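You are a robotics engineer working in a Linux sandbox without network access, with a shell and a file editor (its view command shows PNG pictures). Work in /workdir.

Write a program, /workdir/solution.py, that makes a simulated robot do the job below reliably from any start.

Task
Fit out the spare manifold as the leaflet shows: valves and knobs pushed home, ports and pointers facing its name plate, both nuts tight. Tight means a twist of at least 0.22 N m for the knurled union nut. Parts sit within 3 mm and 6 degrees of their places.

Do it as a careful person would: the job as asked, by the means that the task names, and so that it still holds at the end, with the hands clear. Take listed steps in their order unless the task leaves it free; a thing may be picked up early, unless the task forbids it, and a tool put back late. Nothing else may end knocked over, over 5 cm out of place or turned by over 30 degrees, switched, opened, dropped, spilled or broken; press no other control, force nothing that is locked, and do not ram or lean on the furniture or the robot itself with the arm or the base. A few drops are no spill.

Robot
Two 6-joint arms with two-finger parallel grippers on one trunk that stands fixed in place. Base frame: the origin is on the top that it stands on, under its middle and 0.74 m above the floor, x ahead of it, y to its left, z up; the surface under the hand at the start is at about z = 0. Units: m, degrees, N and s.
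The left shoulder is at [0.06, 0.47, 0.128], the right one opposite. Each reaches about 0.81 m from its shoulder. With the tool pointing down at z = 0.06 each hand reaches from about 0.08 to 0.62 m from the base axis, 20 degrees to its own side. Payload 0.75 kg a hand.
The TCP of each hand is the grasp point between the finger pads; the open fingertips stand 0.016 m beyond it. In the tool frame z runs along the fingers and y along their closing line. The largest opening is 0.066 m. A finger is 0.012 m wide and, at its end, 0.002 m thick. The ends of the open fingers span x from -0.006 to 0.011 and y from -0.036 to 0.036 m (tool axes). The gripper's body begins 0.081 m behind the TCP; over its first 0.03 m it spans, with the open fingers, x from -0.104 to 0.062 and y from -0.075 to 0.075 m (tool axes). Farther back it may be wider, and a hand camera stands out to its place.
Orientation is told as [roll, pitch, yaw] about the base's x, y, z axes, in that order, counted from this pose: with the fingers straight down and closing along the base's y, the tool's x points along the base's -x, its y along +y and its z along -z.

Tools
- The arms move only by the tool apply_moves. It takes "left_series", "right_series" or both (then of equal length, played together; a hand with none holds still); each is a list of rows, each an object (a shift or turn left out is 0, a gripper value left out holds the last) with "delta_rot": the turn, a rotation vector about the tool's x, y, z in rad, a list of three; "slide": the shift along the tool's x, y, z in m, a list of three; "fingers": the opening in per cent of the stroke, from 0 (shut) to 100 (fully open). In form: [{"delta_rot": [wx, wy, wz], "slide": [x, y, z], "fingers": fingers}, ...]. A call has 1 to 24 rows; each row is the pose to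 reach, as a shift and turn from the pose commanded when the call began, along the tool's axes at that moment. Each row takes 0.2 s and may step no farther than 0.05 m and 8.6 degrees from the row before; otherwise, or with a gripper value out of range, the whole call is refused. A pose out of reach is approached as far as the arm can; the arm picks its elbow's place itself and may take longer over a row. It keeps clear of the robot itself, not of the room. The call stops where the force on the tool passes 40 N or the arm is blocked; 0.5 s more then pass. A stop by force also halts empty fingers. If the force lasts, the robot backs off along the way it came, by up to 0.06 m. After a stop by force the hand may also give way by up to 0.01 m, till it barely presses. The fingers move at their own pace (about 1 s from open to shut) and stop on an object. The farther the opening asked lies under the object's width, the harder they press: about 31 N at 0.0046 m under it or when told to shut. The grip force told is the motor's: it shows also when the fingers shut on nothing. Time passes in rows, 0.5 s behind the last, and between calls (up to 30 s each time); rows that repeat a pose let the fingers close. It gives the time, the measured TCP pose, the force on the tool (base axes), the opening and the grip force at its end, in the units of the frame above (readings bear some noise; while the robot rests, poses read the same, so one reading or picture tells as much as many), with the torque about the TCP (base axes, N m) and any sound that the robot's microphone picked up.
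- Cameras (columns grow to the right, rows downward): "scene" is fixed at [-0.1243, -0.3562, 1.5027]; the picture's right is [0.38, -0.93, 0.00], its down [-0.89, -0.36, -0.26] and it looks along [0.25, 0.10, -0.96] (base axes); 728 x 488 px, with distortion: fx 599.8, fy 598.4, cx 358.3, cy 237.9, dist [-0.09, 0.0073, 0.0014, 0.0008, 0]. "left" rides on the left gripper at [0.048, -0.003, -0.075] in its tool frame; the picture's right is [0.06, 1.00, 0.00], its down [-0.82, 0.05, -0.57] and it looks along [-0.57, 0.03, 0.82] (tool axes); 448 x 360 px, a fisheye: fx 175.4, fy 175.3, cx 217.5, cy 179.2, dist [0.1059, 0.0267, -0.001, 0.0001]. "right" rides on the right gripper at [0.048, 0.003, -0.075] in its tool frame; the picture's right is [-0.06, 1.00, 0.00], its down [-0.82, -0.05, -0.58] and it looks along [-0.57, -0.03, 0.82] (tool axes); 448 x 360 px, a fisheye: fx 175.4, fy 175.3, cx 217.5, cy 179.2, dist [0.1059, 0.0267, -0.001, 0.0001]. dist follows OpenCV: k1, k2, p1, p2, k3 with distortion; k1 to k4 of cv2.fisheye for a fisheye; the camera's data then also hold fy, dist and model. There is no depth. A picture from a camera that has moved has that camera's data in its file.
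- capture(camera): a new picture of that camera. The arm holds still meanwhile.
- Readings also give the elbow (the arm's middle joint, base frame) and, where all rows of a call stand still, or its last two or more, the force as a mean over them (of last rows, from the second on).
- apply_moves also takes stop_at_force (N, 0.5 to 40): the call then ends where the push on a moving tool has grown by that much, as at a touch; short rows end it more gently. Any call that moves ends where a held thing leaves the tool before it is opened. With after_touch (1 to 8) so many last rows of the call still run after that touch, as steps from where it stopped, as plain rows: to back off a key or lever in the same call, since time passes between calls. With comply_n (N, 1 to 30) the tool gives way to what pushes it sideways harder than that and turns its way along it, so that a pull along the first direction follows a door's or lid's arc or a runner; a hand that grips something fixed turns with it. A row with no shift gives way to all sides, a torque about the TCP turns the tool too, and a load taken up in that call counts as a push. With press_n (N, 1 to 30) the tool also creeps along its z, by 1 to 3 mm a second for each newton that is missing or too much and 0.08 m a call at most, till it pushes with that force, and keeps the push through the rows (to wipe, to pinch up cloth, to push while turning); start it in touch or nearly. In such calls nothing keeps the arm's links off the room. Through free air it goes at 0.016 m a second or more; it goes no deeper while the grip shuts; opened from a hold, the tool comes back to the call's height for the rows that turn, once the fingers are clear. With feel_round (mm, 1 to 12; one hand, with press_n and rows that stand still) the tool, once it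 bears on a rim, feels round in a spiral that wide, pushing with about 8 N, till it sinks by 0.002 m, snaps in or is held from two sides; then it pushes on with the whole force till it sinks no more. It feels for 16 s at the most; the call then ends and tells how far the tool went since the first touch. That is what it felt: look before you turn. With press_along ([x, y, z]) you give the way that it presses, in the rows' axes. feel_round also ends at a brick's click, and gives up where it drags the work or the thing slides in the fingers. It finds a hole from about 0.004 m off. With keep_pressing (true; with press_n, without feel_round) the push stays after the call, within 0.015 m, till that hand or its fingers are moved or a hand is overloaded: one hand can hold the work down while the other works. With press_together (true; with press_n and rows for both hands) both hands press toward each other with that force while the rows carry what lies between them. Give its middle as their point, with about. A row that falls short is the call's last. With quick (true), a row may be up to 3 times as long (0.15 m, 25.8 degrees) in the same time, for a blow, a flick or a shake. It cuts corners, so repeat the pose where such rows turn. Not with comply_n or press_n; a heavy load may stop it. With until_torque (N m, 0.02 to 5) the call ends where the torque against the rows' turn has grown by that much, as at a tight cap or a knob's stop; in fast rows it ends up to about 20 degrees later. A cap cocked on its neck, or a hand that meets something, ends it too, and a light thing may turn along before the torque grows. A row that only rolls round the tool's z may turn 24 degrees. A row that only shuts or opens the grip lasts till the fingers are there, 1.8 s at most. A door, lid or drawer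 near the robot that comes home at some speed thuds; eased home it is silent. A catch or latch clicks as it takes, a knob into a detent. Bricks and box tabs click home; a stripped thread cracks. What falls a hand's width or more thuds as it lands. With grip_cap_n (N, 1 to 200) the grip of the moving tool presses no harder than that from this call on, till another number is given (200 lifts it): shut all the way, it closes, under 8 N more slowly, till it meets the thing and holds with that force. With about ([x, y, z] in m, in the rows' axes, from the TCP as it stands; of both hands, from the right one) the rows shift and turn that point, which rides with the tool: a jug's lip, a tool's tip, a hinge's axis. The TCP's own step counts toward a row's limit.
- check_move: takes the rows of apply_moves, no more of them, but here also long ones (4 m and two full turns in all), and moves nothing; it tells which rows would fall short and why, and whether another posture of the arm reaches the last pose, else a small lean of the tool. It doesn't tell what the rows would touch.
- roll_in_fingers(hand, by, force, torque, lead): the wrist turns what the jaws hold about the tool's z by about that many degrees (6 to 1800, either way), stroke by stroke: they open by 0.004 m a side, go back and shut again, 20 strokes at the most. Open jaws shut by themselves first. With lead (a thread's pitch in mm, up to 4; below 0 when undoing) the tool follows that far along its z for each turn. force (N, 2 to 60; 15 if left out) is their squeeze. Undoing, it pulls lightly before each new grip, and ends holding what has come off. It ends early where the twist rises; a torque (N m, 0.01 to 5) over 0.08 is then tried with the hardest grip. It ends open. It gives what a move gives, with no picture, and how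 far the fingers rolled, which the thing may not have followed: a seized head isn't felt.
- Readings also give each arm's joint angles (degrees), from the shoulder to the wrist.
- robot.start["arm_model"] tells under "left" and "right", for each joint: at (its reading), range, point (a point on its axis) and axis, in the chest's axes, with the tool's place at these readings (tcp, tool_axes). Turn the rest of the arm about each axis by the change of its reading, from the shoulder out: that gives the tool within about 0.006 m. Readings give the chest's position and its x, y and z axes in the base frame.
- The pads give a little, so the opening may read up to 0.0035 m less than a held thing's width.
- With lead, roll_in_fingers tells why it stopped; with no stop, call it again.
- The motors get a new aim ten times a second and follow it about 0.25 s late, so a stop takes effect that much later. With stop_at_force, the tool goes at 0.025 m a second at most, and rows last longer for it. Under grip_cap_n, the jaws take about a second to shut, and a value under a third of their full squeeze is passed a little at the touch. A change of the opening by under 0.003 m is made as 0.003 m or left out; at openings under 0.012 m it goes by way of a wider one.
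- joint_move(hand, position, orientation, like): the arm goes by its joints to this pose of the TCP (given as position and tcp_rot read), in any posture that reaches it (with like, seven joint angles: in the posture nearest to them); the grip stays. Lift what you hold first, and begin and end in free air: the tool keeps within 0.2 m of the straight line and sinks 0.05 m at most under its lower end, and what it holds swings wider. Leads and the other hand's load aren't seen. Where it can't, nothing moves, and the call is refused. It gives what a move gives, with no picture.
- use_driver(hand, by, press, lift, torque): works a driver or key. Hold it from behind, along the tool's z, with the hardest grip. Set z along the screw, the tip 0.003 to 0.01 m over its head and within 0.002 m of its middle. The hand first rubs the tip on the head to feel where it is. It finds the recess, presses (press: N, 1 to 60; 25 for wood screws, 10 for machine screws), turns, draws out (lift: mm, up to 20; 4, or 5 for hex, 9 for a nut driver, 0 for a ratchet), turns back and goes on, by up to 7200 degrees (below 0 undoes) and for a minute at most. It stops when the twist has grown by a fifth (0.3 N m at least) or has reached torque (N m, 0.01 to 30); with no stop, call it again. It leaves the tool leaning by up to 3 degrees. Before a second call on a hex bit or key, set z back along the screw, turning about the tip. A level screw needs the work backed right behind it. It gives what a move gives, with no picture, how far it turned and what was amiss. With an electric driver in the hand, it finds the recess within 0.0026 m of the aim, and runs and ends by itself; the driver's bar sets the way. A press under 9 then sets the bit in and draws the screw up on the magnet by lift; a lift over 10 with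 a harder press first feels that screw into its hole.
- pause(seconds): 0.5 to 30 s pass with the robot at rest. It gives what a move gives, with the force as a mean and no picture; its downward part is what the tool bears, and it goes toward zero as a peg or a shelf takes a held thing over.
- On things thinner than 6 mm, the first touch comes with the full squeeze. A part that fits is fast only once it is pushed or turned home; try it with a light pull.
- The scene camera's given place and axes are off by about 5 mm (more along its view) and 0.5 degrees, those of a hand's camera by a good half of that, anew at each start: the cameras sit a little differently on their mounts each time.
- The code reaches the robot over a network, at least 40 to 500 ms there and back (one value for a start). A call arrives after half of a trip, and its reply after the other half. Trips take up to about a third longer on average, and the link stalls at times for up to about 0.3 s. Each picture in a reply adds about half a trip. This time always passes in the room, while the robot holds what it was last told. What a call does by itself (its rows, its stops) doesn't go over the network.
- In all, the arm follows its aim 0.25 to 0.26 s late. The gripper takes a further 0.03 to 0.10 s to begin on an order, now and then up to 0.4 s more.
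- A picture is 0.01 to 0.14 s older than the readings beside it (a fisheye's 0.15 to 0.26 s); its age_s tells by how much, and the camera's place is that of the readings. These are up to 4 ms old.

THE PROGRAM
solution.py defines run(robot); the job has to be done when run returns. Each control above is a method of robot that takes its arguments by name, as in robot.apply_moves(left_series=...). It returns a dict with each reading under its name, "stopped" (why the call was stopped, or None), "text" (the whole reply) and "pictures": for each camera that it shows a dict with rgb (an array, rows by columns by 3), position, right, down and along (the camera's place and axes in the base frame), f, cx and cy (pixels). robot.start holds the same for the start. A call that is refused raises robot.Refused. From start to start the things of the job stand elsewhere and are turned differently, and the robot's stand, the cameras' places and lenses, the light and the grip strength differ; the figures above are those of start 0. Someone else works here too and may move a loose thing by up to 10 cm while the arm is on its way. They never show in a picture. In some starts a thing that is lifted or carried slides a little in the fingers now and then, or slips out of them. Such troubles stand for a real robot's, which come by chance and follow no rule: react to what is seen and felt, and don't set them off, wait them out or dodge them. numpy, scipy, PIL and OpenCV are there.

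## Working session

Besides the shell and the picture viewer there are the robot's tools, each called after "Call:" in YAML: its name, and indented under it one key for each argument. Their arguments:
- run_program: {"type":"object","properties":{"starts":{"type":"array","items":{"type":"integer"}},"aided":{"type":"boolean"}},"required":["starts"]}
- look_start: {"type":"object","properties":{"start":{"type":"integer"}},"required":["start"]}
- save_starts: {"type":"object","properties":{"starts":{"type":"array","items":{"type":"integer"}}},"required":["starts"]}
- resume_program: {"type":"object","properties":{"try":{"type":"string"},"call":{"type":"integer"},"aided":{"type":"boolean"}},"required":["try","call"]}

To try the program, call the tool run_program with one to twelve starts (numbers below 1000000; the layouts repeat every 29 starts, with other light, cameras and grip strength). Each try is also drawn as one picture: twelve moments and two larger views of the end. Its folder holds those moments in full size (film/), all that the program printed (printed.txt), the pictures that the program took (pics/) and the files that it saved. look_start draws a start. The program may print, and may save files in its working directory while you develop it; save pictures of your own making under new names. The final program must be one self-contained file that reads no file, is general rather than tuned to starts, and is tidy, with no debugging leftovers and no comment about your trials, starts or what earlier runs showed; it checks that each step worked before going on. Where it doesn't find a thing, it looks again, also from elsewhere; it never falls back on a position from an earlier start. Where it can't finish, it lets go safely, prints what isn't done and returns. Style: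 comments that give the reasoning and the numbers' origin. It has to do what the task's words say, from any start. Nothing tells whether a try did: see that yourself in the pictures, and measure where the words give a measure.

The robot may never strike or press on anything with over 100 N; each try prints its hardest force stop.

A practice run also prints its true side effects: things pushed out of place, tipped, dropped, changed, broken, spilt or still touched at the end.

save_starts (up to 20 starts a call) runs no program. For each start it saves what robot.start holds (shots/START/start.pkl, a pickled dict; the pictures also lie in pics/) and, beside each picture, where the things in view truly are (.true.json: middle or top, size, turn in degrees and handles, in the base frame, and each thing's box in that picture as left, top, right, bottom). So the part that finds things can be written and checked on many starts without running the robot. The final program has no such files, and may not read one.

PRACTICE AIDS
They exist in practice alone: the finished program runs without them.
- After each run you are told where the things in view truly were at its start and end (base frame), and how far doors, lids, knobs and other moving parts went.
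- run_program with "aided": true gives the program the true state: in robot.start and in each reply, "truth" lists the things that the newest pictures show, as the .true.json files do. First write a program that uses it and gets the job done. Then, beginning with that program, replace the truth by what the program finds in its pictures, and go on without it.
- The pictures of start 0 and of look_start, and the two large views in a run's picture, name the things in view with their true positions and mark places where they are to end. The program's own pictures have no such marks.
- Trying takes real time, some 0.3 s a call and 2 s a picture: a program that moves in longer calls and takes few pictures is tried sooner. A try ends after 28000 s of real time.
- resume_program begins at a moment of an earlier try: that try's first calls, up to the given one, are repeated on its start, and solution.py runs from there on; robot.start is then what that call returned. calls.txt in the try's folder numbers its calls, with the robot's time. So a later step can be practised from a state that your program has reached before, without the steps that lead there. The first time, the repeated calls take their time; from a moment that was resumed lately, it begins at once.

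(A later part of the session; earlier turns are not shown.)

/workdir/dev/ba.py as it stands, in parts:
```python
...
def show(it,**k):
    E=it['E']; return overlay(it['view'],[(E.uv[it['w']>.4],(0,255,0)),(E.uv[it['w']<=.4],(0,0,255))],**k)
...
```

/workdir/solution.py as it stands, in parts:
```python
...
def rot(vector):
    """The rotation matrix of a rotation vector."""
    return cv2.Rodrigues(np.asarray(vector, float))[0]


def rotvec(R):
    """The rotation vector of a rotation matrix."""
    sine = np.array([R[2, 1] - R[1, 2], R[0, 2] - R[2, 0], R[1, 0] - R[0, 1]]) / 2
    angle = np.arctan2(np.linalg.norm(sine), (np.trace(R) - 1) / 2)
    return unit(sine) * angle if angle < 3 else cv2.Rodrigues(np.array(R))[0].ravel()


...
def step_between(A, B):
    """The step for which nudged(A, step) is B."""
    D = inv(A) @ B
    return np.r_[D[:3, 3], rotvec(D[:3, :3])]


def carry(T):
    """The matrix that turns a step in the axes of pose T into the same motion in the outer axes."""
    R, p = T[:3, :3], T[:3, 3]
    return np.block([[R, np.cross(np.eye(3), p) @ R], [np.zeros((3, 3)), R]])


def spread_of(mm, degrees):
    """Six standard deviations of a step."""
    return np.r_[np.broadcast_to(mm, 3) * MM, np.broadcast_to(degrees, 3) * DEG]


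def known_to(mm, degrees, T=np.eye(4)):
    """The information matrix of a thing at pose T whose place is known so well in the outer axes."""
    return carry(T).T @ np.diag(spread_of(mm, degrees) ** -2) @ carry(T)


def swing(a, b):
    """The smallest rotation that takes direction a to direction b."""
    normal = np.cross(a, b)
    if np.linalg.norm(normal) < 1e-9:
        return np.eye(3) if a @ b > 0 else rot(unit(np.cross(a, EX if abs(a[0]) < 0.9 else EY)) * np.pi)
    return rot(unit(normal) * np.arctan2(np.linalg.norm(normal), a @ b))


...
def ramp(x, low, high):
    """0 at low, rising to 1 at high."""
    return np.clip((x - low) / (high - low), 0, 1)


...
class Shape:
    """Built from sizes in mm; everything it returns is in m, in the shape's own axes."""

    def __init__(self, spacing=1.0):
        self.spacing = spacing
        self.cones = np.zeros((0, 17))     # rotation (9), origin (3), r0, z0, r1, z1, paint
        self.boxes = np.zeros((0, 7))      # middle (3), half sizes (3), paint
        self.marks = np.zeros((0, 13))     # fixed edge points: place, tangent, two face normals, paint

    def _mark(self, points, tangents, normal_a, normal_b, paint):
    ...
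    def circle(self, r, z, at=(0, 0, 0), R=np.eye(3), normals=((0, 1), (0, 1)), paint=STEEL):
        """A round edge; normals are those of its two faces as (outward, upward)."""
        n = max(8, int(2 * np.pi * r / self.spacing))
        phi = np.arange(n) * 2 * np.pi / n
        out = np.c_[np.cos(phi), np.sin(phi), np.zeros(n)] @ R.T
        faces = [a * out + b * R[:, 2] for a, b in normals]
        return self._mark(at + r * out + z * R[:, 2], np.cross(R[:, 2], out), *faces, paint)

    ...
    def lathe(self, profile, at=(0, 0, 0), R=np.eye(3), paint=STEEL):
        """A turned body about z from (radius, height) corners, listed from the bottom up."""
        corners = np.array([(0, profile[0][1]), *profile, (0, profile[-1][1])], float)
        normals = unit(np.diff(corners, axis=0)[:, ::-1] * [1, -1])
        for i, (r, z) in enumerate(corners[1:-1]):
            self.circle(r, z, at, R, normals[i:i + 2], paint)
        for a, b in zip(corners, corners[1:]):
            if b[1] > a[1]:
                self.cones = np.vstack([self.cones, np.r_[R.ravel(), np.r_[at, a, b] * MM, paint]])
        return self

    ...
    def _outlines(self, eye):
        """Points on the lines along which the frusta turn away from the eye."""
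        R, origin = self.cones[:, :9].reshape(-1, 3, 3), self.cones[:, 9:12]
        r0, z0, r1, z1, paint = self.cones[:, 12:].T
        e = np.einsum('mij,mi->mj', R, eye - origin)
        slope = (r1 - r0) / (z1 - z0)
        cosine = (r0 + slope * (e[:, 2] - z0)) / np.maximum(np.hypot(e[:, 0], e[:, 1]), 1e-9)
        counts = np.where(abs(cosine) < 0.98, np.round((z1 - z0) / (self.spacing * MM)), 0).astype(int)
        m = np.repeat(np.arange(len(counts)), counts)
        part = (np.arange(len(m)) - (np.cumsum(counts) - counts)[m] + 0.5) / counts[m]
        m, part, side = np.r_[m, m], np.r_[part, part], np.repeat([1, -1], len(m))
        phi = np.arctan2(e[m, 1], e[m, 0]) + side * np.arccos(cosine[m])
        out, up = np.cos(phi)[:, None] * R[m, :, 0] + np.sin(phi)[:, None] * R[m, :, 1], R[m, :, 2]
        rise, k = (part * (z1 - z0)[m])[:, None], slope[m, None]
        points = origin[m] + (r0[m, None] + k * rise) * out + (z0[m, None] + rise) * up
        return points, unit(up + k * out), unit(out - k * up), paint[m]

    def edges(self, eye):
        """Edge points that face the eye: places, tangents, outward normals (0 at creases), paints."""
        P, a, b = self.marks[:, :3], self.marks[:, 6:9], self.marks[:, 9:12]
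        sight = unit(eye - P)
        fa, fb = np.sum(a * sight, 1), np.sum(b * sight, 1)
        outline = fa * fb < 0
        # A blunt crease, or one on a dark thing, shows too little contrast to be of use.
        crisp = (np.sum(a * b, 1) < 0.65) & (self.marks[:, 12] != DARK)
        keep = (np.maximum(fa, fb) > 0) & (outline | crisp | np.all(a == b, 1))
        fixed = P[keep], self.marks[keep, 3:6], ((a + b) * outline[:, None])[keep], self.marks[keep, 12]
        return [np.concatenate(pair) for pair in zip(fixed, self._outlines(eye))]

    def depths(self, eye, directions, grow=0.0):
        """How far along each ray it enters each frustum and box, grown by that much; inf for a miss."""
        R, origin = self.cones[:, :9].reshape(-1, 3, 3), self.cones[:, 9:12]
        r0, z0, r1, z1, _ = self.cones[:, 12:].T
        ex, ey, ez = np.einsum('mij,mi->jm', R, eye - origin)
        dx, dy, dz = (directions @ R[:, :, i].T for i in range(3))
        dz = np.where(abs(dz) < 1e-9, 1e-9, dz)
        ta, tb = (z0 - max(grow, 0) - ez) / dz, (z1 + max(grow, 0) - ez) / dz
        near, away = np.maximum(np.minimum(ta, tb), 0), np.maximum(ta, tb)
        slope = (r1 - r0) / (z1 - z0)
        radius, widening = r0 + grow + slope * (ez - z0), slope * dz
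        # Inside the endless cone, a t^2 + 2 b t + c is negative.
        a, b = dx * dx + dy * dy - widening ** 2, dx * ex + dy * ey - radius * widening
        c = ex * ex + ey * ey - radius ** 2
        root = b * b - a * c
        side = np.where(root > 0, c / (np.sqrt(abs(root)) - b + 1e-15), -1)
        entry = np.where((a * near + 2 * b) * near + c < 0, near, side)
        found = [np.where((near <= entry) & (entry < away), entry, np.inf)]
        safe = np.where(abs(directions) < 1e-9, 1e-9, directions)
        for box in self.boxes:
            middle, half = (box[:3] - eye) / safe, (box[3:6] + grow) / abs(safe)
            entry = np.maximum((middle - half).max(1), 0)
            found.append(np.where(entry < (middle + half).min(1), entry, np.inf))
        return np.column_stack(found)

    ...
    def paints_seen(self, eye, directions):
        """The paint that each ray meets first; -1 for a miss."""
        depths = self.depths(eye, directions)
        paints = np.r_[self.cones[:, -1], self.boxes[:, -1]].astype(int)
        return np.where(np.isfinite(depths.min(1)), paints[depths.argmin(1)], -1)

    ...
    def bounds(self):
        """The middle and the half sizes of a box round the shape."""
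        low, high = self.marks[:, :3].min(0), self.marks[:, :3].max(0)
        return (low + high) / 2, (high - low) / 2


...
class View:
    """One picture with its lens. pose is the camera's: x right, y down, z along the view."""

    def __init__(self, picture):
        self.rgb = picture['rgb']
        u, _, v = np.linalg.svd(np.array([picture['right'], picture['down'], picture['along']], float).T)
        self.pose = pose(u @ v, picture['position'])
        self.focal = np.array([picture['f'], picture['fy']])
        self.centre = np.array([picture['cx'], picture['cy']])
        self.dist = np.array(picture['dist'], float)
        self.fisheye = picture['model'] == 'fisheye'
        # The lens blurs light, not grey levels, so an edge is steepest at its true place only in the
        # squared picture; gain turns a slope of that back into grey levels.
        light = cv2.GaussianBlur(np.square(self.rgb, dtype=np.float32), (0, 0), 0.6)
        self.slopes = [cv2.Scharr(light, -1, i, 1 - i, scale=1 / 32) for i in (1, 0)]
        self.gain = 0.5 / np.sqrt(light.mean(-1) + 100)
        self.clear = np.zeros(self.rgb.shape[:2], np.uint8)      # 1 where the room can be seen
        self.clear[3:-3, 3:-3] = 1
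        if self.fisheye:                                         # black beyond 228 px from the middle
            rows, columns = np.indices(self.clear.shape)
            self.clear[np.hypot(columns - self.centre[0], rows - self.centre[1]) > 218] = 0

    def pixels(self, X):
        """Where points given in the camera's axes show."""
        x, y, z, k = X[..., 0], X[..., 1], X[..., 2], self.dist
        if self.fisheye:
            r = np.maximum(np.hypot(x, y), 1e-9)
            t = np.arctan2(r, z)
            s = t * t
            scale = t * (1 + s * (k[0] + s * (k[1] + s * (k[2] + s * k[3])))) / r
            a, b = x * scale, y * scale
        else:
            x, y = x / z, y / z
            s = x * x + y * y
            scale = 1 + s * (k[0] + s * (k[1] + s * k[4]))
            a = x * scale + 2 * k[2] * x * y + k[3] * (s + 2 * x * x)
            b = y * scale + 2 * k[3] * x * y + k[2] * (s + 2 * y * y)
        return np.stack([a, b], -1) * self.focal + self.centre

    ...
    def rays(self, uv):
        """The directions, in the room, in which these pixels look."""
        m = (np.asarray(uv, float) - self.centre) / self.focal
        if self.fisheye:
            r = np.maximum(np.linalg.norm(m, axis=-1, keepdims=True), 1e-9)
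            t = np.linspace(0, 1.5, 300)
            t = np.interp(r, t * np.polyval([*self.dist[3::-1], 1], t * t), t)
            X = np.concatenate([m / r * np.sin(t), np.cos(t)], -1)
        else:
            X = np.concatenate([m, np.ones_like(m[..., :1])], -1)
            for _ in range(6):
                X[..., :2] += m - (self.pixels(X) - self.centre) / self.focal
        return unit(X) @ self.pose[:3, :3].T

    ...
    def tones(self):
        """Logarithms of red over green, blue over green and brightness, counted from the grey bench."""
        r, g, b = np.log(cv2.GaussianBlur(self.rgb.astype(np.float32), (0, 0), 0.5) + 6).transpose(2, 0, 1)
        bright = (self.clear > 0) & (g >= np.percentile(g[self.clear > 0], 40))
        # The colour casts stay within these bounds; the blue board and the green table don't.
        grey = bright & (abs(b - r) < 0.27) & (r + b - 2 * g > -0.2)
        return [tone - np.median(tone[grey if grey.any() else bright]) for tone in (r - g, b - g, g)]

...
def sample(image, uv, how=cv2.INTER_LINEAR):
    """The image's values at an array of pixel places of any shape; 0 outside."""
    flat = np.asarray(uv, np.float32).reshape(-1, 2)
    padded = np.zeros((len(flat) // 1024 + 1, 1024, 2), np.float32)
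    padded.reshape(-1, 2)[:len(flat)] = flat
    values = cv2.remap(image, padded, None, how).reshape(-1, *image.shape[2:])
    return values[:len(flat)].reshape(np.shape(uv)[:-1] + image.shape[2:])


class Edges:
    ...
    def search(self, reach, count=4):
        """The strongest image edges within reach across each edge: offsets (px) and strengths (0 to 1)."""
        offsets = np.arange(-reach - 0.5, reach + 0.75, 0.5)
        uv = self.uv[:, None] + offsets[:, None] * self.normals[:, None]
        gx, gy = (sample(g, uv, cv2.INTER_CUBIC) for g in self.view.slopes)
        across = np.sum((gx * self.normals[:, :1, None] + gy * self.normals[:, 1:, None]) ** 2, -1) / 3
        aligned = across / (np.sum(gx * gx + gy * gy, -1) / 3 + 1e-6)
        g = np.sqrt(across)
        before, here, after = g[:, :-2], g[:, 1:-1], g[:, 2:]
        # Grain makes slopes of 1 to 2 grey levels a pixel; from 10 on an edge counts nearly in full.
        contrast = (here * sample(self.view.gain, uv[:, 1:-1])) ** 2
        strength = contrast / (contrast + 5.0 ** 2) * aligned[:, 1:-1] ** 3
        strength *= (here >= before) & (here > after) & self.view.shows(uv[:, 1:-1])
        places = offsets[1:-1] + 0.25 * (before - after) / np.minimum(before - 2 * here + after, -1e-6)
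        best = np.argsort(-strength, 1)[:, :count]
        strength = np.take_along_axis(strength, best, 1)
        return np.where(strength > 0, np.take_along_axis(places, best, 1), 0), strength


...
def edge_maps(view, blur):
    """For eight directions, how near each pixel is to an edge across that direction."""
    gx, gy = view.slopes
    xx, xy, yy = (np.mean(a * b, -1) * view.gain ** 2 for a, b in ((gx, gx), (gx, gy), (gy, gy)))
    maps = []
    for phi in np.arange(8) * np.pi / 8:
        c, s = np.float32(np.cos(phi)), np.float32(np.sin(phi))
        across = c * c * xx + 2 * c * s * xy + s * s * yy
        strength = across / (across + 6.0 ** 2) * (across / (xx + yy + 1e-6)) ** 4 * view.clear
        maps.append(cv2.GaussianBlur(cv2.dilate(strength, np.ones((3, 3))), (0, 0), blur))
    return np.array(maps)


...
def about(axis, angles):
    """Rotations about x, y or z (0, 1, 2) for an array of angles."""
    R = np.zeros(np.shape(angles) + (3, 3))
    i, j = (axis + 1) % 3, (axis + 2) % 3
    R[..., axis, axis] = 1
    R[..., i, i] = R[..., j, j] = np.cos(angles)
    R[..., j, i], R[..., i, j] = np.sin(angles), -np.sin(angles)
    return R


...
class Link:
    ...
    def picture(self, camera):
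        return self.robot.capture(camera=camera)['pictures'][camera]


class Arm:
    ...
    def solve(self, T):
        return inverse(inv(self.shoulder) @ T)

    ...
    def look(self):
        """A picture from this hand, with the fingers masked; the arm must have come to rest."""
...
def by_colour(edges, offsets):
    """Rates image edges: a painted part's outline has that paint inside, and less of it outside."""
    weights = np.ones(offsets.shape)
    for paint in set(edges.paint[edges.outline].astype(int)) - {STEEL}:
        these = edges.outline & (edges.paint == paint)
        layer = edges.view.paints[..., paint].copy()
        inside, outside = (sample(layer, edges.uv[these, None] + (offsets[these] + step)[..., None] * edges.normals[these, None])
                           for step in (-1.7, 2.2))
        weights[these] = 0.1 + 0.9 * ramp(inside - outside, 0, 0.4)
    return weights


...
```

View /tmp/a.png

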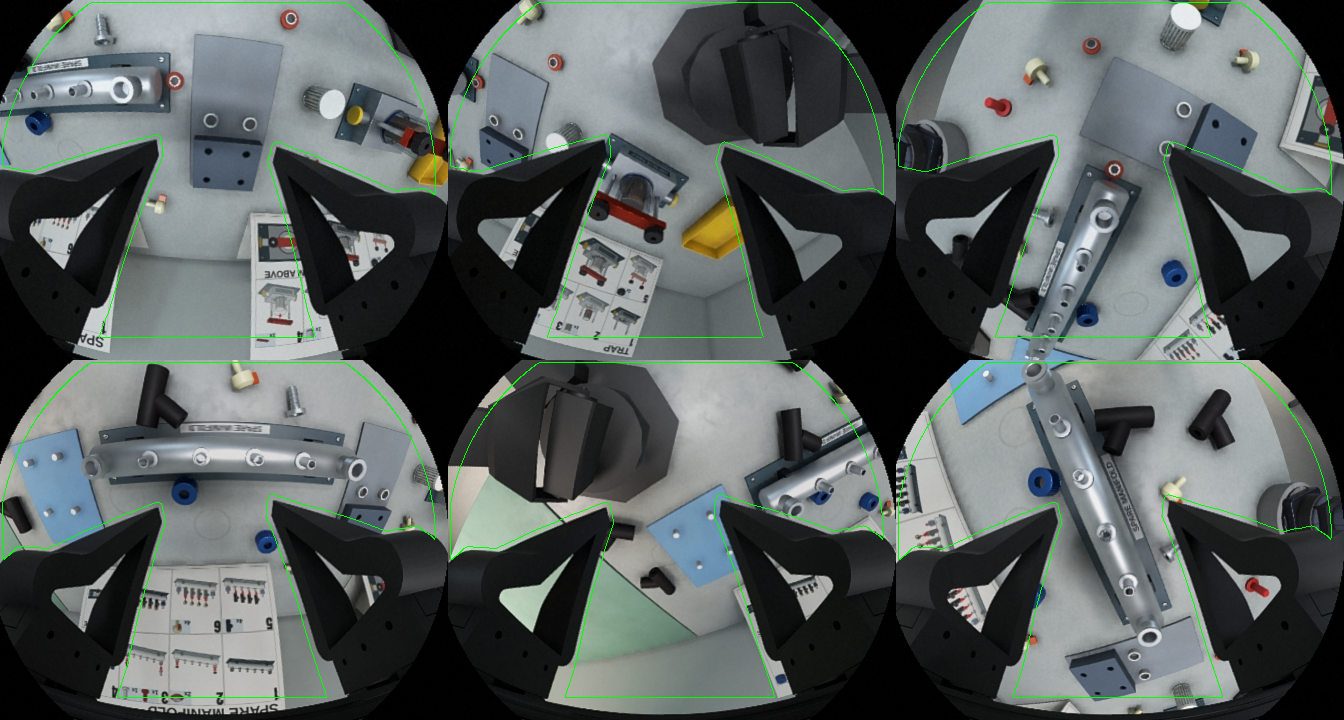

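```bash
cd /workdir; cp -r src /tmp/src_old; mkdir -p old; cp -r src old/src1; cp solution.py old/exp_solution.py; rm src/*.py
cat > src/a_geom.py <<'EOF'
import functools
import itertools

import cv2
import numpy as np

cv2.setNumThreads(1)

MM = 1e-3
DEG = np.pi / 180
EX, EY, EZ = np.eye(3)


# ---------------------------------------------------------------------------------------------
# Geometry. A pose is a 4 x 4 matrix; a step is a shift and a rotation vector, six numbers.
# ---------------------------------------------------------------------------------------------

def norm(v):
    return np.linalg.norm(v, axis=-1)


def unit(v):
    return v / np.maximum(norm(v), 1e-12)[..., None]


def rot(vector):
    """The rotation matrix of a rotation vector."""
    return cv2.Rodrigues(np.asarray(vector, float))[0]


def sine_vector(R):
    """The axis of a rotation times the sine of its angle."""
    return (R[..., [2, 0, 1], [1, 2, 0]] - R[..., [1, 2, 0], [2, 0, 1]]) / 2


def rotvec(R):
    """The rotation vector of a rotation matrix."""
    angle = np.arctan2(norm(sine_vector(R)), (np.trace(R) - 1) / 2)
    return unit(sine_vector(R)) * angle if angle < 3 else cv2.Rodrigues(np.array(R))[0].ravel()


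def about(axis, angles):
    """Rotations about x, y or z (0, 1, 2) for an array of angles."""
    R = np.zeros(np.shape(angles) + (3, 3))
    i, j = (axis + 1) % 3, (axis + 2) % 3
    R[..., axis, axis] = 1
    R[..., i, i] = R[..., j, j] = np.cos(angles)
    R[..., j, i], R[..., i, j] = np.sin(angles), -np.sin(angles)
    return R


def pose(R=np.eye(3), p=(0, 0, 0)):
    """A pose, or an array of them."""
    T = np.zeros(np.broadcast_shapes(np.shape(R)[:-2], np.shape(p)[:-1]) + (4, 4))
    T[..., :3, :3], T[..., :3, 3], T[..., 3, 3] = R, p, 1
    return T


def shift(x=0.0, y=0.0, z=0.0):
    return pose(p=np.stack(np.broadcast_arrays(x, y, z), -1))


def yaw(angles):
    return pose(about(2, angles))


def pitch(angles):
    return pose(about(1, angles))


def inv(T):
    R = np.swapaxes(T[..., :3, :3], -1, -2)
    return pose(R, -(R @ T[..., :3, 3:])[..., 0])


def apply(T, points):
    """Points given in the axes of pose T, in the outer axes."""
    return np.asarray(points) @ T[:3, :3].T + T[:3, 3]


def nudged(T, step):
    """T after a step in its own axes."""
    return T @ pose(rot(step[3:]), step[:3])


def step_between(A, B):
    """The step for which nudged(A, step) is B."""
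    D = inv(A) @ B
    return np.r_[D[:3, 3], rotvec(D[:3, :3])]


def carry(T):
    """The matrix that turns a step in the axes of pose T into the same motion in the outer axes."""
    R, p = T[:3, :3], T[:3, 3]
    return np.block([[R, np.cross(np.eye(3), p) @ R], [np.zeros((3, 3)), R]])


def spread_of(mm, degrees):
    """Six standard deviations of a step."""
    return np.r_[np.broadcast_to(mm, 3) * MM, np.broadcast_to(degrees, 3) * DEG]


def known_to(mm, degrees, T=np.eye(4)):
    """The information matrix of a thing at pose T whose place is known so well in the outer axes."""
    return carry(T).T @ np.diag(spread_of(mm, degrees) ** -2) @ carry(T)


def swing(a, b):
    """The smallest rotation that takes direction a to direction b."""
    normal = np.cross(a, b)
    if norm(normal) < 1e-9:
        return np.eye(3) if a @ b > 0 else rot(unit(np.cross(a, EX if abs(a[0]) < 0.9 else EY)) * np.pi)
    return rot(unit(normal) * np.arctan2(norm(normal), a @ b))


def angle_between(a, b):
    return np.arctan2(norm(np.cross(a, b)), np.sum(a * b, -1))


def wrap(angle):
    return (angle + np.pi) % (2 * np.pi) - np.pi


def heading(v):
    return np.arctan2(v[..., 1], v[..., 0])


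def ramp(x, low, high):
    """0 at low, rising to 1 at high."""
    return np.clip((x - low) / (high - low), 0, 1)
EOF
cat > src/b_shape.py <<'EOF'
# ---------------------------------------------------------------------------------------------
# Shapes: unions of cone frusta and boxes, which can tell their visible edges and what they hide.
# ---------------------------------------------------------------------------------------------

STEEL, DARK, RED, BLUE, CREAM = range(5)   # paints


class Shape:
    """Built from sizes in mm; everything it returns is in m, in the shape's own axes."""

    def __init__(self, spacing=1.0):
        self.spacing = spacing
        self.cones = np.zeros((0, 17))     # rotation (9), origin (3), r0, z0, r1, z1, paint
        self.boxes = np.zeros((0, 7))      # middle (3), half sizes (3), paint
        self.marks = np.zeros((0, 13))     # fixed edge points: place, tangent, two face normals, paint

    def _mark(self, points, tangents, normal_a, normal_b, paint):
        columns = np.broadcast_arrays(points * MM, tangents, normal_a, normal_b)
        self.marks = np.vstack([self.marks, np.c_[np.hstack(columns), np.full(len(points), paint)]])
        return self

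    def circle(self, r, z, at=(0, 0, 0), R=np.eye(3), normals=((0, 1), (0, 1)), paint=STEEL):
        """A round edge; normals are those of its two faces as (outward, upward)."""
        n = max(8, int(2 * np.pi * r / self.spacing))
        phi = np.arange(n) * 2 * np.pi / n
        out = np.c_[np.cos(phi), np.sin(phi), np.zeros(n)] @ R.T
        faces = [a * out + b * R[:, 2] for a, b in normals]
        return self._mark(at + r * out + z * R[:, 2], np.cross(R[:, 2], out), *faces, paint)

    def line(self, a, b, normal_a=EZ, normal_b=EZ, paint=STEEL):
        a, b = np.array(a, float), np.array(b, float)
        n = max(2, int(norm(b - a) / self.spacing))
        return self._mark(a + (np.arange(n)[:, None] + 0.5) / n * (b - a), unit(b - a), normal_a, normal_b, paint)

    def rectangle(self, low, high, z):
        corners = [(low[0], low[1], z), (high[0], low[1], z), (high[0], high[1], z), (low[0], high[1], z)]
        for a, b in zip(corners, corners[1:] + corners[:1]):
            self.line(a, b)
        return self

    def lathe(self, profile, at=(0, 0, 0), R=np.eye(3), paint=STEEL):
        """A turned body about z from (radius, height) corners, listed from the bottom up."""
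        corners = np.array([(0, profile[0][1]), *profile, (0, profile[-1][1])], float)
        normals = unit(np.diff(corners, axis=0)[:, ::-1] * [1, -1])
        for i, (r, z) in enumerate(corners[1:-1]):
            self.circle(r, z, at, R, normals[i:i + 2], paint)
        for a, b in zip(corners, corners[1:]):
            if b[1] > a[1]:
                self.cones = np.vstack([self.cones, np.r_[R.ravel(), np.r_[at, a, b] * MM, paint]])
        return self

    def rod(self, a, b, r):
        return self.lathe([(r, 0), (r, norm(b - a))], a, swing(EZ, unit(b - a)))

    def bulk(self, low, high, paint=STEEL):
        """A box that takes up room but shows no edges."""
        self.boxes = np.vstack([self.boxes, np.r_[np.add(low, high) / 2 * MM, np.subtract(high, low) / 2 * MM, paint]])
        return self

    def box(self, low, high, paint=STEEL):
        middle, half = np.add(low, high) / 2, np.subtract(high, low) / 2
        for along, u, v in ((EX, EY, EZ), (EY, EZ, EX), (EZ, EX, EY)):
            for su, sv in itertools.product((1, -1), repeat=2):
                c = middle + (su * u + sv * v) * half
                self.line(c - along * half, c + along * half, su * u, sv * v, paint)
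        return self.bulk(low, high, paint)

    def _frusta(self):
        return self.cones[:, :9].reshape(-1, 3, 3), self.cones[:, 9:12], *self.cones[:, 12:].T

    def _outlines(self, eye):
        """Points on the lines along which the frusta turn away from the eye."""
        R, origin, r0, z0, r1, z1, paint = self._frusta()
        e = np.einsum('mij,mi->mj', R, eye - origin)
        slope = (r1 - r0) / (z1 - z0)
        cosine = (r0 + slope * (e[:, 2] - z0)) / np.maximum(np.hypot(e[:, 0], e[:, 1]), 1e-9)
        counts = np.where(abs(cosine) < 0.98, np.round((z1 - z0) / (self.spacing * MM)), 0).astype(int)
        m = np.repeat(np.arange(len(counts)), counts)
        part = (np.arange(len(m)) - (np.cumsum(counts) - counts)[m] + 0.5) / counts[m]
        m, part, side = np.r_[m, m], np.r_[part, part], np.repeat([1, -1], len(m))
        phi = heading(e[m]) + side * np.arccos(cosine[m])
        out, up = np.cos(phi)[:, None] * R[m, :, 0] + np.sin(phi)[:, None] * R[m, :, 1], R[m, :, 2]
        rise, k = (part * (z1 - z0)[m])[:, None], slope[m, None]
        points = origin[m] + (r0[m, None] + k * rise) * out + (z0[m, None] + rise) * up
        return points, unit(up + k * out), unit(out - k * up), paint[m]

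    def edges(self, eye):
        """Edge points that face the eye: places, tangents, outward normals (0 at creases), paints."""
        P, a, b = self.marks[:, :3], self.marks[:, 6:9], self.marks[:, 9:12]
        sight = unit(eye - P)
        fa, fb = np.sum(a * sight, 1), np.sum(b * sight, 1)
        outline = fa * fb < 0
        # A blunt crease, or one on a dark thing, shows too little contrast to be of use.
        crisp = (np.sum(a * b, 1) < 0.65) & (self.marks[:, 12] != DARK)
        keep = (np.maximum(fa, fb) > 0) & (outline | crisp | np.all(a == b, 1))
        fixed = P[keep], self.marks[keep, 3:6], ((a + b) * outline[:, None])[keep], self.marks[keep, 12]
        return [np.concatenate(pair) for pair in zip(fixed, self._outlines(eye))]

    def depths(self, eye, directions, grow=0.0):
        """How far along each ray it enters each frustum and box, grown by that much; inf for a miss."""
        R, origin, r0, z0, r1, z1, _ = self._frusta()
        ex, ey, ez = np.einsum('mij,mi->jm', R, eye - origin)
        dx, dy, dz = (directions @ R[:, :, i].T for i in range(3))
        dz = np.where(abs(dz) < 1e-9, 1e-9, dz)
        ta, tb = (z0 - max(grow, 0) - ez) / dz, (z1 + max(grow, 0) - ez) / dz
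        near, away = np.maximum(np.minimum(ta, tb), 0), np.maximum(ta, tb)
        slope = (r1 - r0) / (z1 - z0)
        radius, widening = r0 + grow + slope * (ez - z0), slope * dz
        # Inside the endless cone, a t^2 + 2 b t + c is negative.
        a, b = dx * dx + dy * dy - widening ** 2, dx * ex + dy * ey - radius * widening
        c = ex * ex + ey * ey - radius ** 2
        root = b * b - a * c
        side = np.where(root > 0, c / (np.sqrt(abs(root)) - b + 1e-15), -1)
        entry = np.where((a * near + 2 * b) * near + c < 0, near, side)
        found = [np.where((near <= entry) & (entry < away), entry, np.inf)]
        safe = np.where(abs(directions) < 1e-9, 1e-9, directions)
        for box in self.boxes:
            middle, half = (box[:3] - eye) / safe, (box[3:6] + grow) / abs(safe)
            entry = np.maximum((middle - half).max(1), 0)
            found.append(np.where(entry < (middle + half).min(1), entry, np.inf))
        return np.column_stack(found)

    def paints_seen(self, eye, directions):
        """The paint that each ray meets first; -1 for a miss."""
        depths = self.depths(eye, directions)
        paints = np.r_[self.cones[:, -1], self.boxes[:, -1]].astype(int)
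        return np.where(np.isfinite(depths.min(1)), paints[depths.argmin(1)], -1)

    def distances(self, points):
        """How far each point lies outside each frustum and box (below 0: inside)."""
        R, origin, r0, z0, r1, z1, _ = self._frusta()
        x, y, z = (points @ R[:, :, i].T - np.sum(origin * R[:, :, i], 1) for i in range(3))
        slope = (r1 - r0) / (z1 - z0)
        side = (np.sqrt(x * x + y * y) - r0 - slope * (np.clip(z, z0, z1) - z0)) / np.hypot(1, slope)
        ends = np.maximum(z0 - z, z - z1)
        found = [np.sqrt(np.maximum(side, 0) ** 2 + np.maximum(ends, 0) ** 2) + np.minimum(np.maximum(side, ends), 0)]
        for box in self.boxes:
            beyond = abs(points - box[:3]) - box[3:6]
            found.append(norm(np.maximum(beyond, 0)) + np.minimum(beyond.max(1), 0))
        return np.column_stack(found)

    @functools.cached_property
    def bounds(self):
        """The middle and the half sizes of a box round the shape."""
        middles, halves = self.boxes[:, :3], self.boxes[:, 3:6]
        points = np.vstack([self.marks[:, :3], middles - halves, middles + halves])
        return (points.min(0) + points.max(0)) / 2, np.ptp(points, axis=0) / 2

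    @functools.cached_property
    def skin(self):
        """Points spread over the shape's surface, some 7 mm apart, each with its paint."""
        found = []
        for R, origin, r0, z0, r1, z1, paint in zip(*self._frusta()):
            for part in np.linspace(0, 1, int((z1 - z0) / (9 * MM)) + 2):
                r, z = r0 + part * (r1 - r0), z0 + part * (z1 - z0)
                found += [(*(origin + R @ (r * np.cos(phi), r * np.sin(phi), z)), paint) for phi in np.arange(12) * 30 * DEG]
        for box in self.boxes:
            found += [(*(box[:3] + box[3:6] * signs), box[6]) for signs in itertools.product((-1, 0, 1), repeat=3)]
        found = np.array(found)
        found = found[self.distances(found[:, :3]).min(1) > -0.5 * MM]
        return found[np.unique(np.round(found[:, :3] / (4 * MM)), axis=0, return_index=True)[1]]


class Thing:
    """A shape at a pose."""

    def __init__(self, kind, shape, T):
        self.kind, self.shape, self.pose = kind, shape, T

    @property
    def middle(self):
        return apply(self.pose, self.shape.bounds[0])

    @property
    def radius(self):
        return norm(self.shape.bounds[1])

    def at(self, T):
        return Thing(self.kind, self.shape, T)


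def first_hits(things, eye, rays, grow=0.0):
    """How far along each ray the nearest of the things lies; inf where it meets none."""
    found = np.full(len(rays), np.inf)
    for thing in things:
        way, radius = thing.middle - eye, thing.radius + 2 * abs(grow)
        near = np.flatnonzero(way @ way - np.maximum(rays @ way, 0) ** 2 < radius ** 2)
        if len(near):
            R = thing.pose[:3, :3]
            depths = thing.shape.depths((eye - thing.pose[:3, 3]) @ R, rays[near] @ R, grow)
            found[near] = np.minimum(found[near], depths.min(1, initial=np.inf))
    return found


def hidden(things, eye, points, grow=0.0):
    """Which of the points the things hide from the eye."""
    return first_hits(things, eye, unit(points - eye), grow) < norm(points - eye) - 0.8 * MM


def gaps(spheres, things, far=0.02):
    """How far each sphere (x, y, z, radius) is from the bench top and the things, up to far."""
    flat = spheres.reshape(-1, 4)
    centres, radii = np.ascontiguousarray(flat[:, :3]), flat[:, 3]
    found = np.minimum(centres[:, 2] - radii, far)
    for thing in things:
        middle, half = thing.shape.bounds
        R, origin = thing.pose[:3, :3], thing.pose[:3, 3]
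        near = np.arange(len(flat))
        for axis in (2, 0, 1):
            along = centres[near] @ R[:, axis] - origin @ R[:, axis]
            near = near[abs(along - middle[axis]) - half[axis] - radii[near] < found[near]]
        if len(near):
            distances = thing.shape.distances((centres[near] - origin) @ R).min(1)
            found[near] = np.minimum(found[near], distances - radii[near])
    return found.reshape(spheres.shape[:-1])
EOF
cat > src/c_parts.py <<'EOF'
# ---------------------------------------------------------------------------------------------
# The things of the job, in mm, as measured in close pictures. The bench frame has its origin
# under the middle of the manifold, y along it to the left, and the name plate towards -x.
# ---------------------------------------------------------------------------------------------

PORT_Y, PORT_TOP = 162.1, 90.0
SPIGOT_YS, COLLAR_TOP = (96, 32, -32, -96), 65.7
VALVE_LENGTH, STEM_LENGTH = 78, 20.8


def make_manifold():
    s = Shape(1.5).box((-44.3, -195.3, 0), (44.3, 195.3, 5.2), DARK).rectangle((-41.3, -65.1), (-28.7, 65.1), 5.6)
    s.lathe([(19.8, -187.5), (23.9, -182.4), (23.9, 182.4), (19.8, 187.5)], (0, 0, 38), about(0, -np.pi / 2))
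    for side in (1, -1):
        s.box((-28, side * 129.2 - 8.2, 5.2), (28, side * 129.2 + 8.2, 35.5), DARK)
        at = (0, side * PORT_Y, 0)
        s.lathe([(13.7, 50), (13.7, 74.6), (14, 74.6), (14, PORT_TOP)], at).circle(9.2, PORT_TOP, at)
        s.circle(2.7, 5.2, (34, side * 183.2, 0)).circle(2.7, 5.2, (-34, side * 183.2, 0))     # screws
    for y in SPIGOT_YS:
        s.lathe([(10.55, 50), (10.55, COLLAR_TOP), (6.27, COLLAR_TOP), (6.27, 85.5), (4.2, 88.3)], (0, y, 0))
    return s


def make_parts():
    ring = Shape(0.7).lathe([(7, -6), (7.6, -5.4), (7.6, 5.4), (7, 6)]).circle(5.7, 6).circle(5.7, -6, normals=((0, -1),) * 2)
    ring.lathe([(9, -2.5), (11.6, -2), (13, -0.6), (13, 0.6), (11.6, 2), (9, 2.5)], paint=RED)
    plug = Shape(0.7).lathe([(13.5, 0), (13.5, 5.9), (6.95, 5.9), (6.95, 39), (6, 40)], paint=RED)
    barbs = [(6.8, 15), (6.2, 22), (6.8, 22), (6.2, 29), (6.8, 29), (5.9, 40)]
    nipple = Shape(0.7).lathe([(13.5, 0), (13.5, 5.8), (6.8, 5.8), *barbs])
    nut = Shape(0.7).lathe([(20, 0), (20, 23), (18, 25)], paint=BLUE).circle(8.5, 25, paint=BLUE)
    nut.circle(14.5, 0, normals=((0, -1),) * 2, paint=BLUE)
    valve = Shape(1).lathe([(15, 0), (15, VALVE_LENGTH)], paint=DARK)
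    valve.lathe([(14, 0), (14, 51.9)], (0, 0, 38), about(1, 63.1 * DEG), DARK)      # the side port, towards +x
    knob = Shape(0.7).lathe([(3.8, -STEM_LENGTH), (4.75, -19.8), (4.75, 0), (14.4, 0), (14.4, 12.6), (10, 17.7)], paint=CREAM)
    knob.box((10, -2.9, 1.5), (25.5, 2.9, 16.8), RED)                               # the pointer, towards +x
    return {'ring': ring, 'plug': plug, 'nipple': nipple, 'nut': nut, 'valve': valve, 'knob': knob}


def make_scenery():
    """What else stands on the bench: each thing with the middle of the patch in which it is searched."""
    fittings = Shape(2).box((-125, -62, 0), (125, 62, 6)).box((23, -54.5, 6), (114, 54.5, 28.5))
    for y in (30, -30):
        fittings.lathe([(12, 6), (12, 15)], (-6, y, 0))
    pins = Shape(2).box((-110, -80, 0), (110, 80, 6))
    for x, y in itertools.product((-72, 28), (36, -36)):
        pins.lathe([(6, 6), (6, 21.5)], (x, y, 0))
    trap = Shape(2).box((-50, -86, 0), (50, 86, 6), DARK).box((-12, -58, 103), (12, 58, 115)).bulk((-36, -78, 6), (36, 78, 45))
    trap.bulk((-30, -50, 45), (30, 50, 100))
    for y in (44, -44):
        trap.lathe([(15, 115), (15, 133)], (0, y, 0), paint=DARK)
    tray = Shape(3).rectangle((-85, -62), (85, 62), 50).bulk((-85, -62, 0), (85, 62, 49))
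    # A leaflet's own z is its sheet's normal; the sheet leans back by 36 degrees over a stand.
    leaflet = Shape(3).rectangle((0, -210), (327, 210), 0).bulk((0, -210, -160), (327, 210, -0.5))
    leaning = pitch(-54 * DEG)
    return [Thing('board', fittings, shift(0.055, 0.29)), Thing('board', pins, shift(0.05, -0.315)),
            Thing('cartridge', Shape(1.5).lathe([(20, 0), (20, 55)]), shift(-0.005, 0.42)),
            Thing('trap', trap, shift(0.005, 0.57)), Thing('tray', tray, shift(0.02, 0.8)),
            Thing('leaflet', leaflet, shift(0.235, -0.11) @ leaning), Thing('leaflet', leaflet, shift(0.235, 0.57) @ leaning)]


MANIFOLD, SHAPES = Thing('manifold', make_manifold(), np.eye(4)), make_parts()
EOF
cat > src/d_view.py <<'EOF'
# ---------------------------------------------------------------------------------------------
# Pictures, and fitting a shape's edges to them.
# ---------------------------------------------------------------------------------------------

class View:
    """One picture with its lens. pose is the camera's: x right, y down, z along the view."""

    def __init__(self, picture):
        self.rgb = picture['rgb']
        u, _, v = np.linalg.svd(np.array([picture['right'], picture['down'], picture['along']], float).T)
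        self.pose = pose(u @ v, picture['position'])
        self.focal = np.array([picture['f'], picture['fy']])
        self.centre = np.array([picture['cx'], picture['cy']])
        self.dist = np.array(picture['dist'], float)
        self.fisheye = picture['model'] == 'fisheye'
        self.arms = []                                           # the arms as they stood in it
        self.clear = np.zeros(self.rgb.shape[:2], np.uint8)      # 1 where the room can be seen
        self.clear[3:-3, 3:-3] = 1
        if self.fisheye:                                         # black beyond 228 px from the middle
            rows, columns = np.indices(self.clear.shape)
            self.clear[np.hypot(columns - self.centre[0], rows - self.centre[1]) > 218] = 0

    @property
    def eye(self):
        return self.pose[:3, 3]

    def pixels(self, X):
        """Where points given in the camera's axes show."""
        x, y, z, k = X[..., 0], X[..., 1], X[..., 2], self.dist
        if self.fisheye:
            r = np.maximum(np.sqrt(x * x + y * y), 1e-9)
            t = np.arctan2(r, z)
            s = t * t
            scale = t * (1 + s * (k[0] + s * (k[1] + s * (k[2] + s * k[3])))) / r
            a, b = x * scale, y * scale
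        else:
            x, y = x / z, y / z
            s = x * x + y * y
            scale = 1 + s * (k[0] + s * (k[1] + s * k[4]))
            a = x * scale + 2 * k[2] * x * y + k[3] * (s + 2 * x * x)
            b = y * scale + 2 * k[3] * x * y + k[2] * (s + 2 * y * y)
        return np.stack([a, b], -1) * self.focal + self.centre

    def project(self, points):
        return self.pixels(apply(inv(self.pose), points))

    def rays(self, uv):
        """The directions, in the room, in which these pixels look."""
        m = (np.asarray(uv, float) - self.centre) / self.focal
        if self.fisheye:
            r = np.maximum(norm(m), 1e-9)[..., None]
            t = np.linspace(0, 1.5, 300)
            t = np.interp(r, t * np.polyval([*self.dist[3::-1], 1], t * t), t)
            X = np.concatenate([m / r * np.sin(t), np.cos(t)], -1)
        else:
            X = np.concatenate([m, np.ones_like(m[..., :1])], -1)
            for _ in range(6):
                X[..., :2] += m - (self.pixels(X) - self.centre) / self.focal
        return unit(X) @ self.pose[:3, :3].T

    def shows(self, uv):
        return sample(self.clear, uv, cv2.INTER_NEAREST) > 0

    @functools.lru_cache(maxsize=6)
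    def slopes(self):
        """The slopes of the light across and down, and the gain that turns them into grey levels.
        The lens blurs light, not grey levels, so only the squared picture is steepest at an edge's true place."""
        light = cv2.GaussianBlur(np.square(self.rgb, dtype=np.float32), (0, 0), 0.6)
        gain = 0.5 / np.sqrt(light @ np.full(3, 1 / 3, np.float32) + 100)
        return cv2.Scharr(light, -1, 1, 0, scale=1 / 32), cv2.Scharr(light, -1, 0, 1, scale=1 / 32), gain

    def tones(self):
        """Logarithms of red over green, blue over green and brightness, counted from the grey bench."""
        r, g, b = cv2.split(np.log(cv2.GaussianBlur(self.rgb.astype(np.float32), (0, 0), 0.5) + 6))
        bright = (self.clear > 0) & (g >= np.percentile(g[self.clear > 0][::7], 40))
        # The colour casts stay within these bounds; the blue board and the green table don't.
        grey = bright & (abs(b - r) < 0.27) & (r + b - 2 * g > -0.2)
        return [tone - np.median(tone[grey if grey.any() else bright][::7]) for tone in (r - g, b - g, g)]

    @functools.cached_property
    def paints(self):
        """For each paint and pixel, how well the two agree (0 to 255); steel has no colour of its own."""
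        red, blue, light = self.tones()
        is_red = ramp(red, 0.15, 0.35) * ramp(blue + 1.3 * red, -0.2, 0)
        is_blue = ramp(blue - red, 0.55, 0.75)
        is_cream = ramp(-blue, 0.06, 0.13) * ramp(blue, -0.7, -0.5) * ramp(red, -0.1, -0.04) * (1 - is_red)
        is_dark = ramp(-light, 0.7, 1.1) * ramp(abs(blue - red), 0.35, 0.2)
        layers = [is_dark, is_red, is_blue, is_cream]
        return (255 * np.array([1 - np.max(layers, 0), *layers])).astype(np.uint8)

    def paint_at(self, paint, uv):
        return sample(self.paints[paint], uv) / np.float32(255)


def sample(image, uv, how=cv2.INTER_LINEAR):
    """The image's values at an array of pixel places of any shape; 0 outside."""
    flat = np.asarray(uv, np.float32).reshape(-1, 2)
    padded = np.zeros((len(flat) // 256 + 1, 256, 2), np.float32)
    padded.reshape(-1, 2)[:len(flat)] = flat.clip(-9, 9999)
    values = cv2.remap(image, padded, None, how).reshape(-1, *image.shape[2:])
    return values[:len(flat)].reshape(np.shape(uv)[:-1] + image.shape[2:])


class Edges:
    """The edges of a thing that a view should show, and the image edges near each."""

    def __init__(self, view, thing, others=(), gap=2.0):
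        self.view, self.to_camera = view, inv(view.pose) @ thing.pose
        P, tangents, outward, paint = thing.shape.edges(inv(self.to_camera)[:3, 3])
        uv, in_room = view.pixels(apply(self.to_camera, P)), apply(thing.pose, P)
        keep = np.flatnonzero(view.shows(uv))
        keep = keep[~hidden([thing], view.eye, in_room[keep], -0.25 * MM)]
        keep = keep[np.unique(np.floor(uv[keep] / gap) @ [1, 4096], return_index=True)[1]]
        keep = keep[~hidden([*others, *view.arms], view.eye, in_room[keep], 1.2 * MM)]
        self.points, self.paint, self.uv = P[keep], paint[keep].astype(int), uv[keep]
        self.outline = np.any(outward[keep] != 0, 1)
        # How each point's pixel moves with the point, along the thing's three axes.
        moved = view.pixels(apply(self.to_camera, self.points[:, None] + 1e-5 * np.eye(3)))
        motion = (moved - self.uv[:, None]) / 1e-5
        self.normals = unit(np.einsum('ni,nij->nj', tangents[keep], motion))[:, ::-1] * [1, -1]
        across = np.einsum('nij,nj->ni', motion, self.normals)
        side = np.where(np.sum(across * outward[keep], 1) < 0, -1, 1)[:, None]
        self.normals *= side
        self.jacobian = np.c_[across, np.cross(self.points, across)] * side    # px across the edge for a unit step

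    def search(self, reach, count=4):
        """The strongest image edges within reach across each edge: offsets (px) and strengths (0 to 1)."""
        offsets = np.arange(-reach - 0.5, reach + 0.75, 0.5)
        uv = self.uv[:, None] + offsets[:, None] * self.normals[:, None]
        gx, gy, gain = (sample(image, uv, cv2.INTER_CUBIC) for image in self.view.slopes())
        across = np.sum((gx * self.normals[:, :1, None] + gy * self.normals[:, 1:, None]) ** 2, -1) / 3
        aligned = across / (np.sum(gx * gx + gy * gy, -1) / 3 + 1e-6)
        g = np.sqrt(across)
        before, here, after = g[:, :-2], g[:, 1:-1], g[:, 2:]
        # Grain makes slopes of 1 to 2 grey levels a pixel; from 10 on an edge counts nearly in full.
        contrast = (here * gain[:, 1:-1]) ** 2
        strength = contrast / (contrast + 5.0 ** 2) * aligned[:, 1:-1] ** 3
        strength *= (here >= before) & (here > after) & self.view.shows(uv[:, 1:-1])
        places = offsets[1:-1] + 0.25 * (before - after) / np.minimum(before - 2 * here + after, -1e-6)
        best = np.argsort(-strength, 1)[:, :count]
        strength = np.take_along_axis(strength, best, 1)
        return np.where(strength > 0, np.take_along_axis(places, best, 1), 0), strength

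    def by_colour(self, offsets):
        """Rates image edges: a painted part's outline has that paint inside, and less of it outside."""
        weights = np.ones(offsets.shape)
        for paint in set(self.paint[self.outline]) - {STEEL}:
            these = self.outline & (self.paint == paint)
            uv, normals = self.uv[these, None], self.normals[these, None]
            inside, outside = (self.view.paint_at(paint, uv + (offsets[these, :, None] + px) * normals) for px in (-1.7, 2.2))
            weights[these] = 0.1 + 0.9 * ramp(inside - outside, 0, 0.4)
        return weights


EDGE_NOISE = 1.2   # px; some 0.3 px at each point, but neighbours err alike


def fit(views, thing, stiffness, reaches=(8, 4, 2), others=(), prior=None):
    """A copy of the thing, moved till its edges lie on those of the pictures.

    stiffness is the information matrix of the pose prior (the thing's if left out), in its own axes.
    The copy tells the share of its edge points that found an edge, and the pictures' information matrix.
    """
    prior = thing.pose if prior is None else prior
    thing = thing.at(thing.pose)
    for reach in reaches:
        thing.share, thing.information, gathered = 0.0, np.zeros((6, 6)), []
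        for view in views:
            edges = Edges(view, thing, others, gap=2.0 if reach < 5 else 3.0)
            if len(edges.points) >= 8:
                offsets, strength = edges.search(reach)
                if thing.kind in SHAPES:
                    strength *= edges.by_colour(offsets)
                gathered.append((edges.jacobian, offsets, strength))
        if not gathered:
            break
        J, offsets, strength = (np.concatenate(arrays) for arrays in zip(*gathered))
        pull, step = stiffness @ step_between(thing.pose, prior), np.zeros(6)
        # Each point is drawn to the image edges near it, within a window that narrows as the pose settles.
        for sigma in np.geomspace(reach / 2, max(0.5, reach / 5), 8):
            likely = strength * np.exp(-0.5 * ((offsets - (J @ step)[:, None]) / sigma) ** 2)
            total = likely.sum(1)
            found, sure = (likely * offsets).sum(1) / (total + 1e-12), total / (total + 0.12)
            weight = sure / max(EDGE_NOISE, sigma) ** 2
            thing.information = J.T @ (J * weight[:, None])
            step = np.linalg.solve(thing.information + stiffness, J.T @ (weight * found) + pull)
        thing.pose, thing.share = nudged(thing.pose, step), sure.mean()
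    return thing


def edge_maps(view):
    """For eight directions, how near each pixel is to an edge across that direction."""
    gx, gy, gain = view.slopes()
    xx, xy, yy = ((a * b) @ np.full(3, 1 / 3, np.float32) * gain ** 2 for a, b in ((gx, gx), (gx, gy), (gy, gy)))
    maps = []
    for phi in np.arange(8) * np.pi / 8:
        c, s = np.float32(np.cos(phi)), np.float32(np.sin(phi))
        across = c * c * xx + 2 * c * s * xy + s * s * yy
        strength = across / (across + 6.0 ** 2) * np.square(np.square(across / (xx + yy + 1e-6))) * view.clear
        maps.append(cv2.GaussianBlur(cv2.dilate(strength, np.ones((3, 3))), (0, 0), 2))
    return np.array(maps)


def sweep(views, thing, pivot, spread, others=(), count=3000):
    """Copies of the thing worth fitting, best first: it is tried at random steps of that spread in the axes of pivot."""
    prepared = []
    for view in views:
        edges = Edges(view, thing, others, gap=7.0)
        bins = np.round(heading(edges.normals) * 8 / np.pi).astype(int) % 8
        # Long parallel edges would outvote the few that fix the place along them.
        weight = (np.bincount(bins, minlength=8)[bins] + 10.0) ** -0.5
        prepared.append((view, apply(inv(pivot) @ thing.pose, edges.points), bins, weight, edge_maps(view)))

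    def rate(steps):
        poses = pose(about(2, steps[:, 5]) @ about(1, steps[:, 4]) @ about(0, steps[:, 3]), steps[:, :3])
        score = 0
        for view, points, bins, weight, maps in prepared:
            T = (inv(view.pose) @ pivot @ poses).astype(np.float32)
            uv = view.pixels(points.astype(np.float32) @ T[:, :3, :3].transpose(0, 2, 1) + T[:, None, :3, 3])
            uv = np.round(uv.clip(0, np.subtract(maps.shape[:0:-1], 1))).astype(int)
            score = score + maps[bins, uv[..., 1], uv[..., 0]] @ weight
        return score, poses

    random = np.random.default_rng(0)
    steps = random.normal(size=(count, 6)) * spread
    steps = steps[np.argsort(-np.concatenate([rate(some)[0] for some in np.array_split(steps, count // 500)]))[:8]]
    for scale in (0.25, 0.12, 0.06):
        tries = steps[:, None] + random.normal(size=(len(steps), 60, 6)) * spread * scale
        tries[:, 0] = steps
        steps = tries[np.arange(len(steps)), rate(tries.reshape(-1, 6))[0].reshape(len(steps), -1).argmax(1)]
    scores, poses = rate(steps)
    return [thing.at(pivot @ T @ inv(pivot) @ thing.pose) for T in poses[np.argsort(-scores)]]


def best_of(fitted):
    return max(fitted, key=lambda thing: thing.share)


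def loosely(thing, mm, degrees):
    """The information matrix for a thing whose middle and turn are known so well in the room's axes."""
    return known_to(mm, degrees, shift(*-thing.middle) @ thing.pose)
EOF
```

```text
(no output)
```

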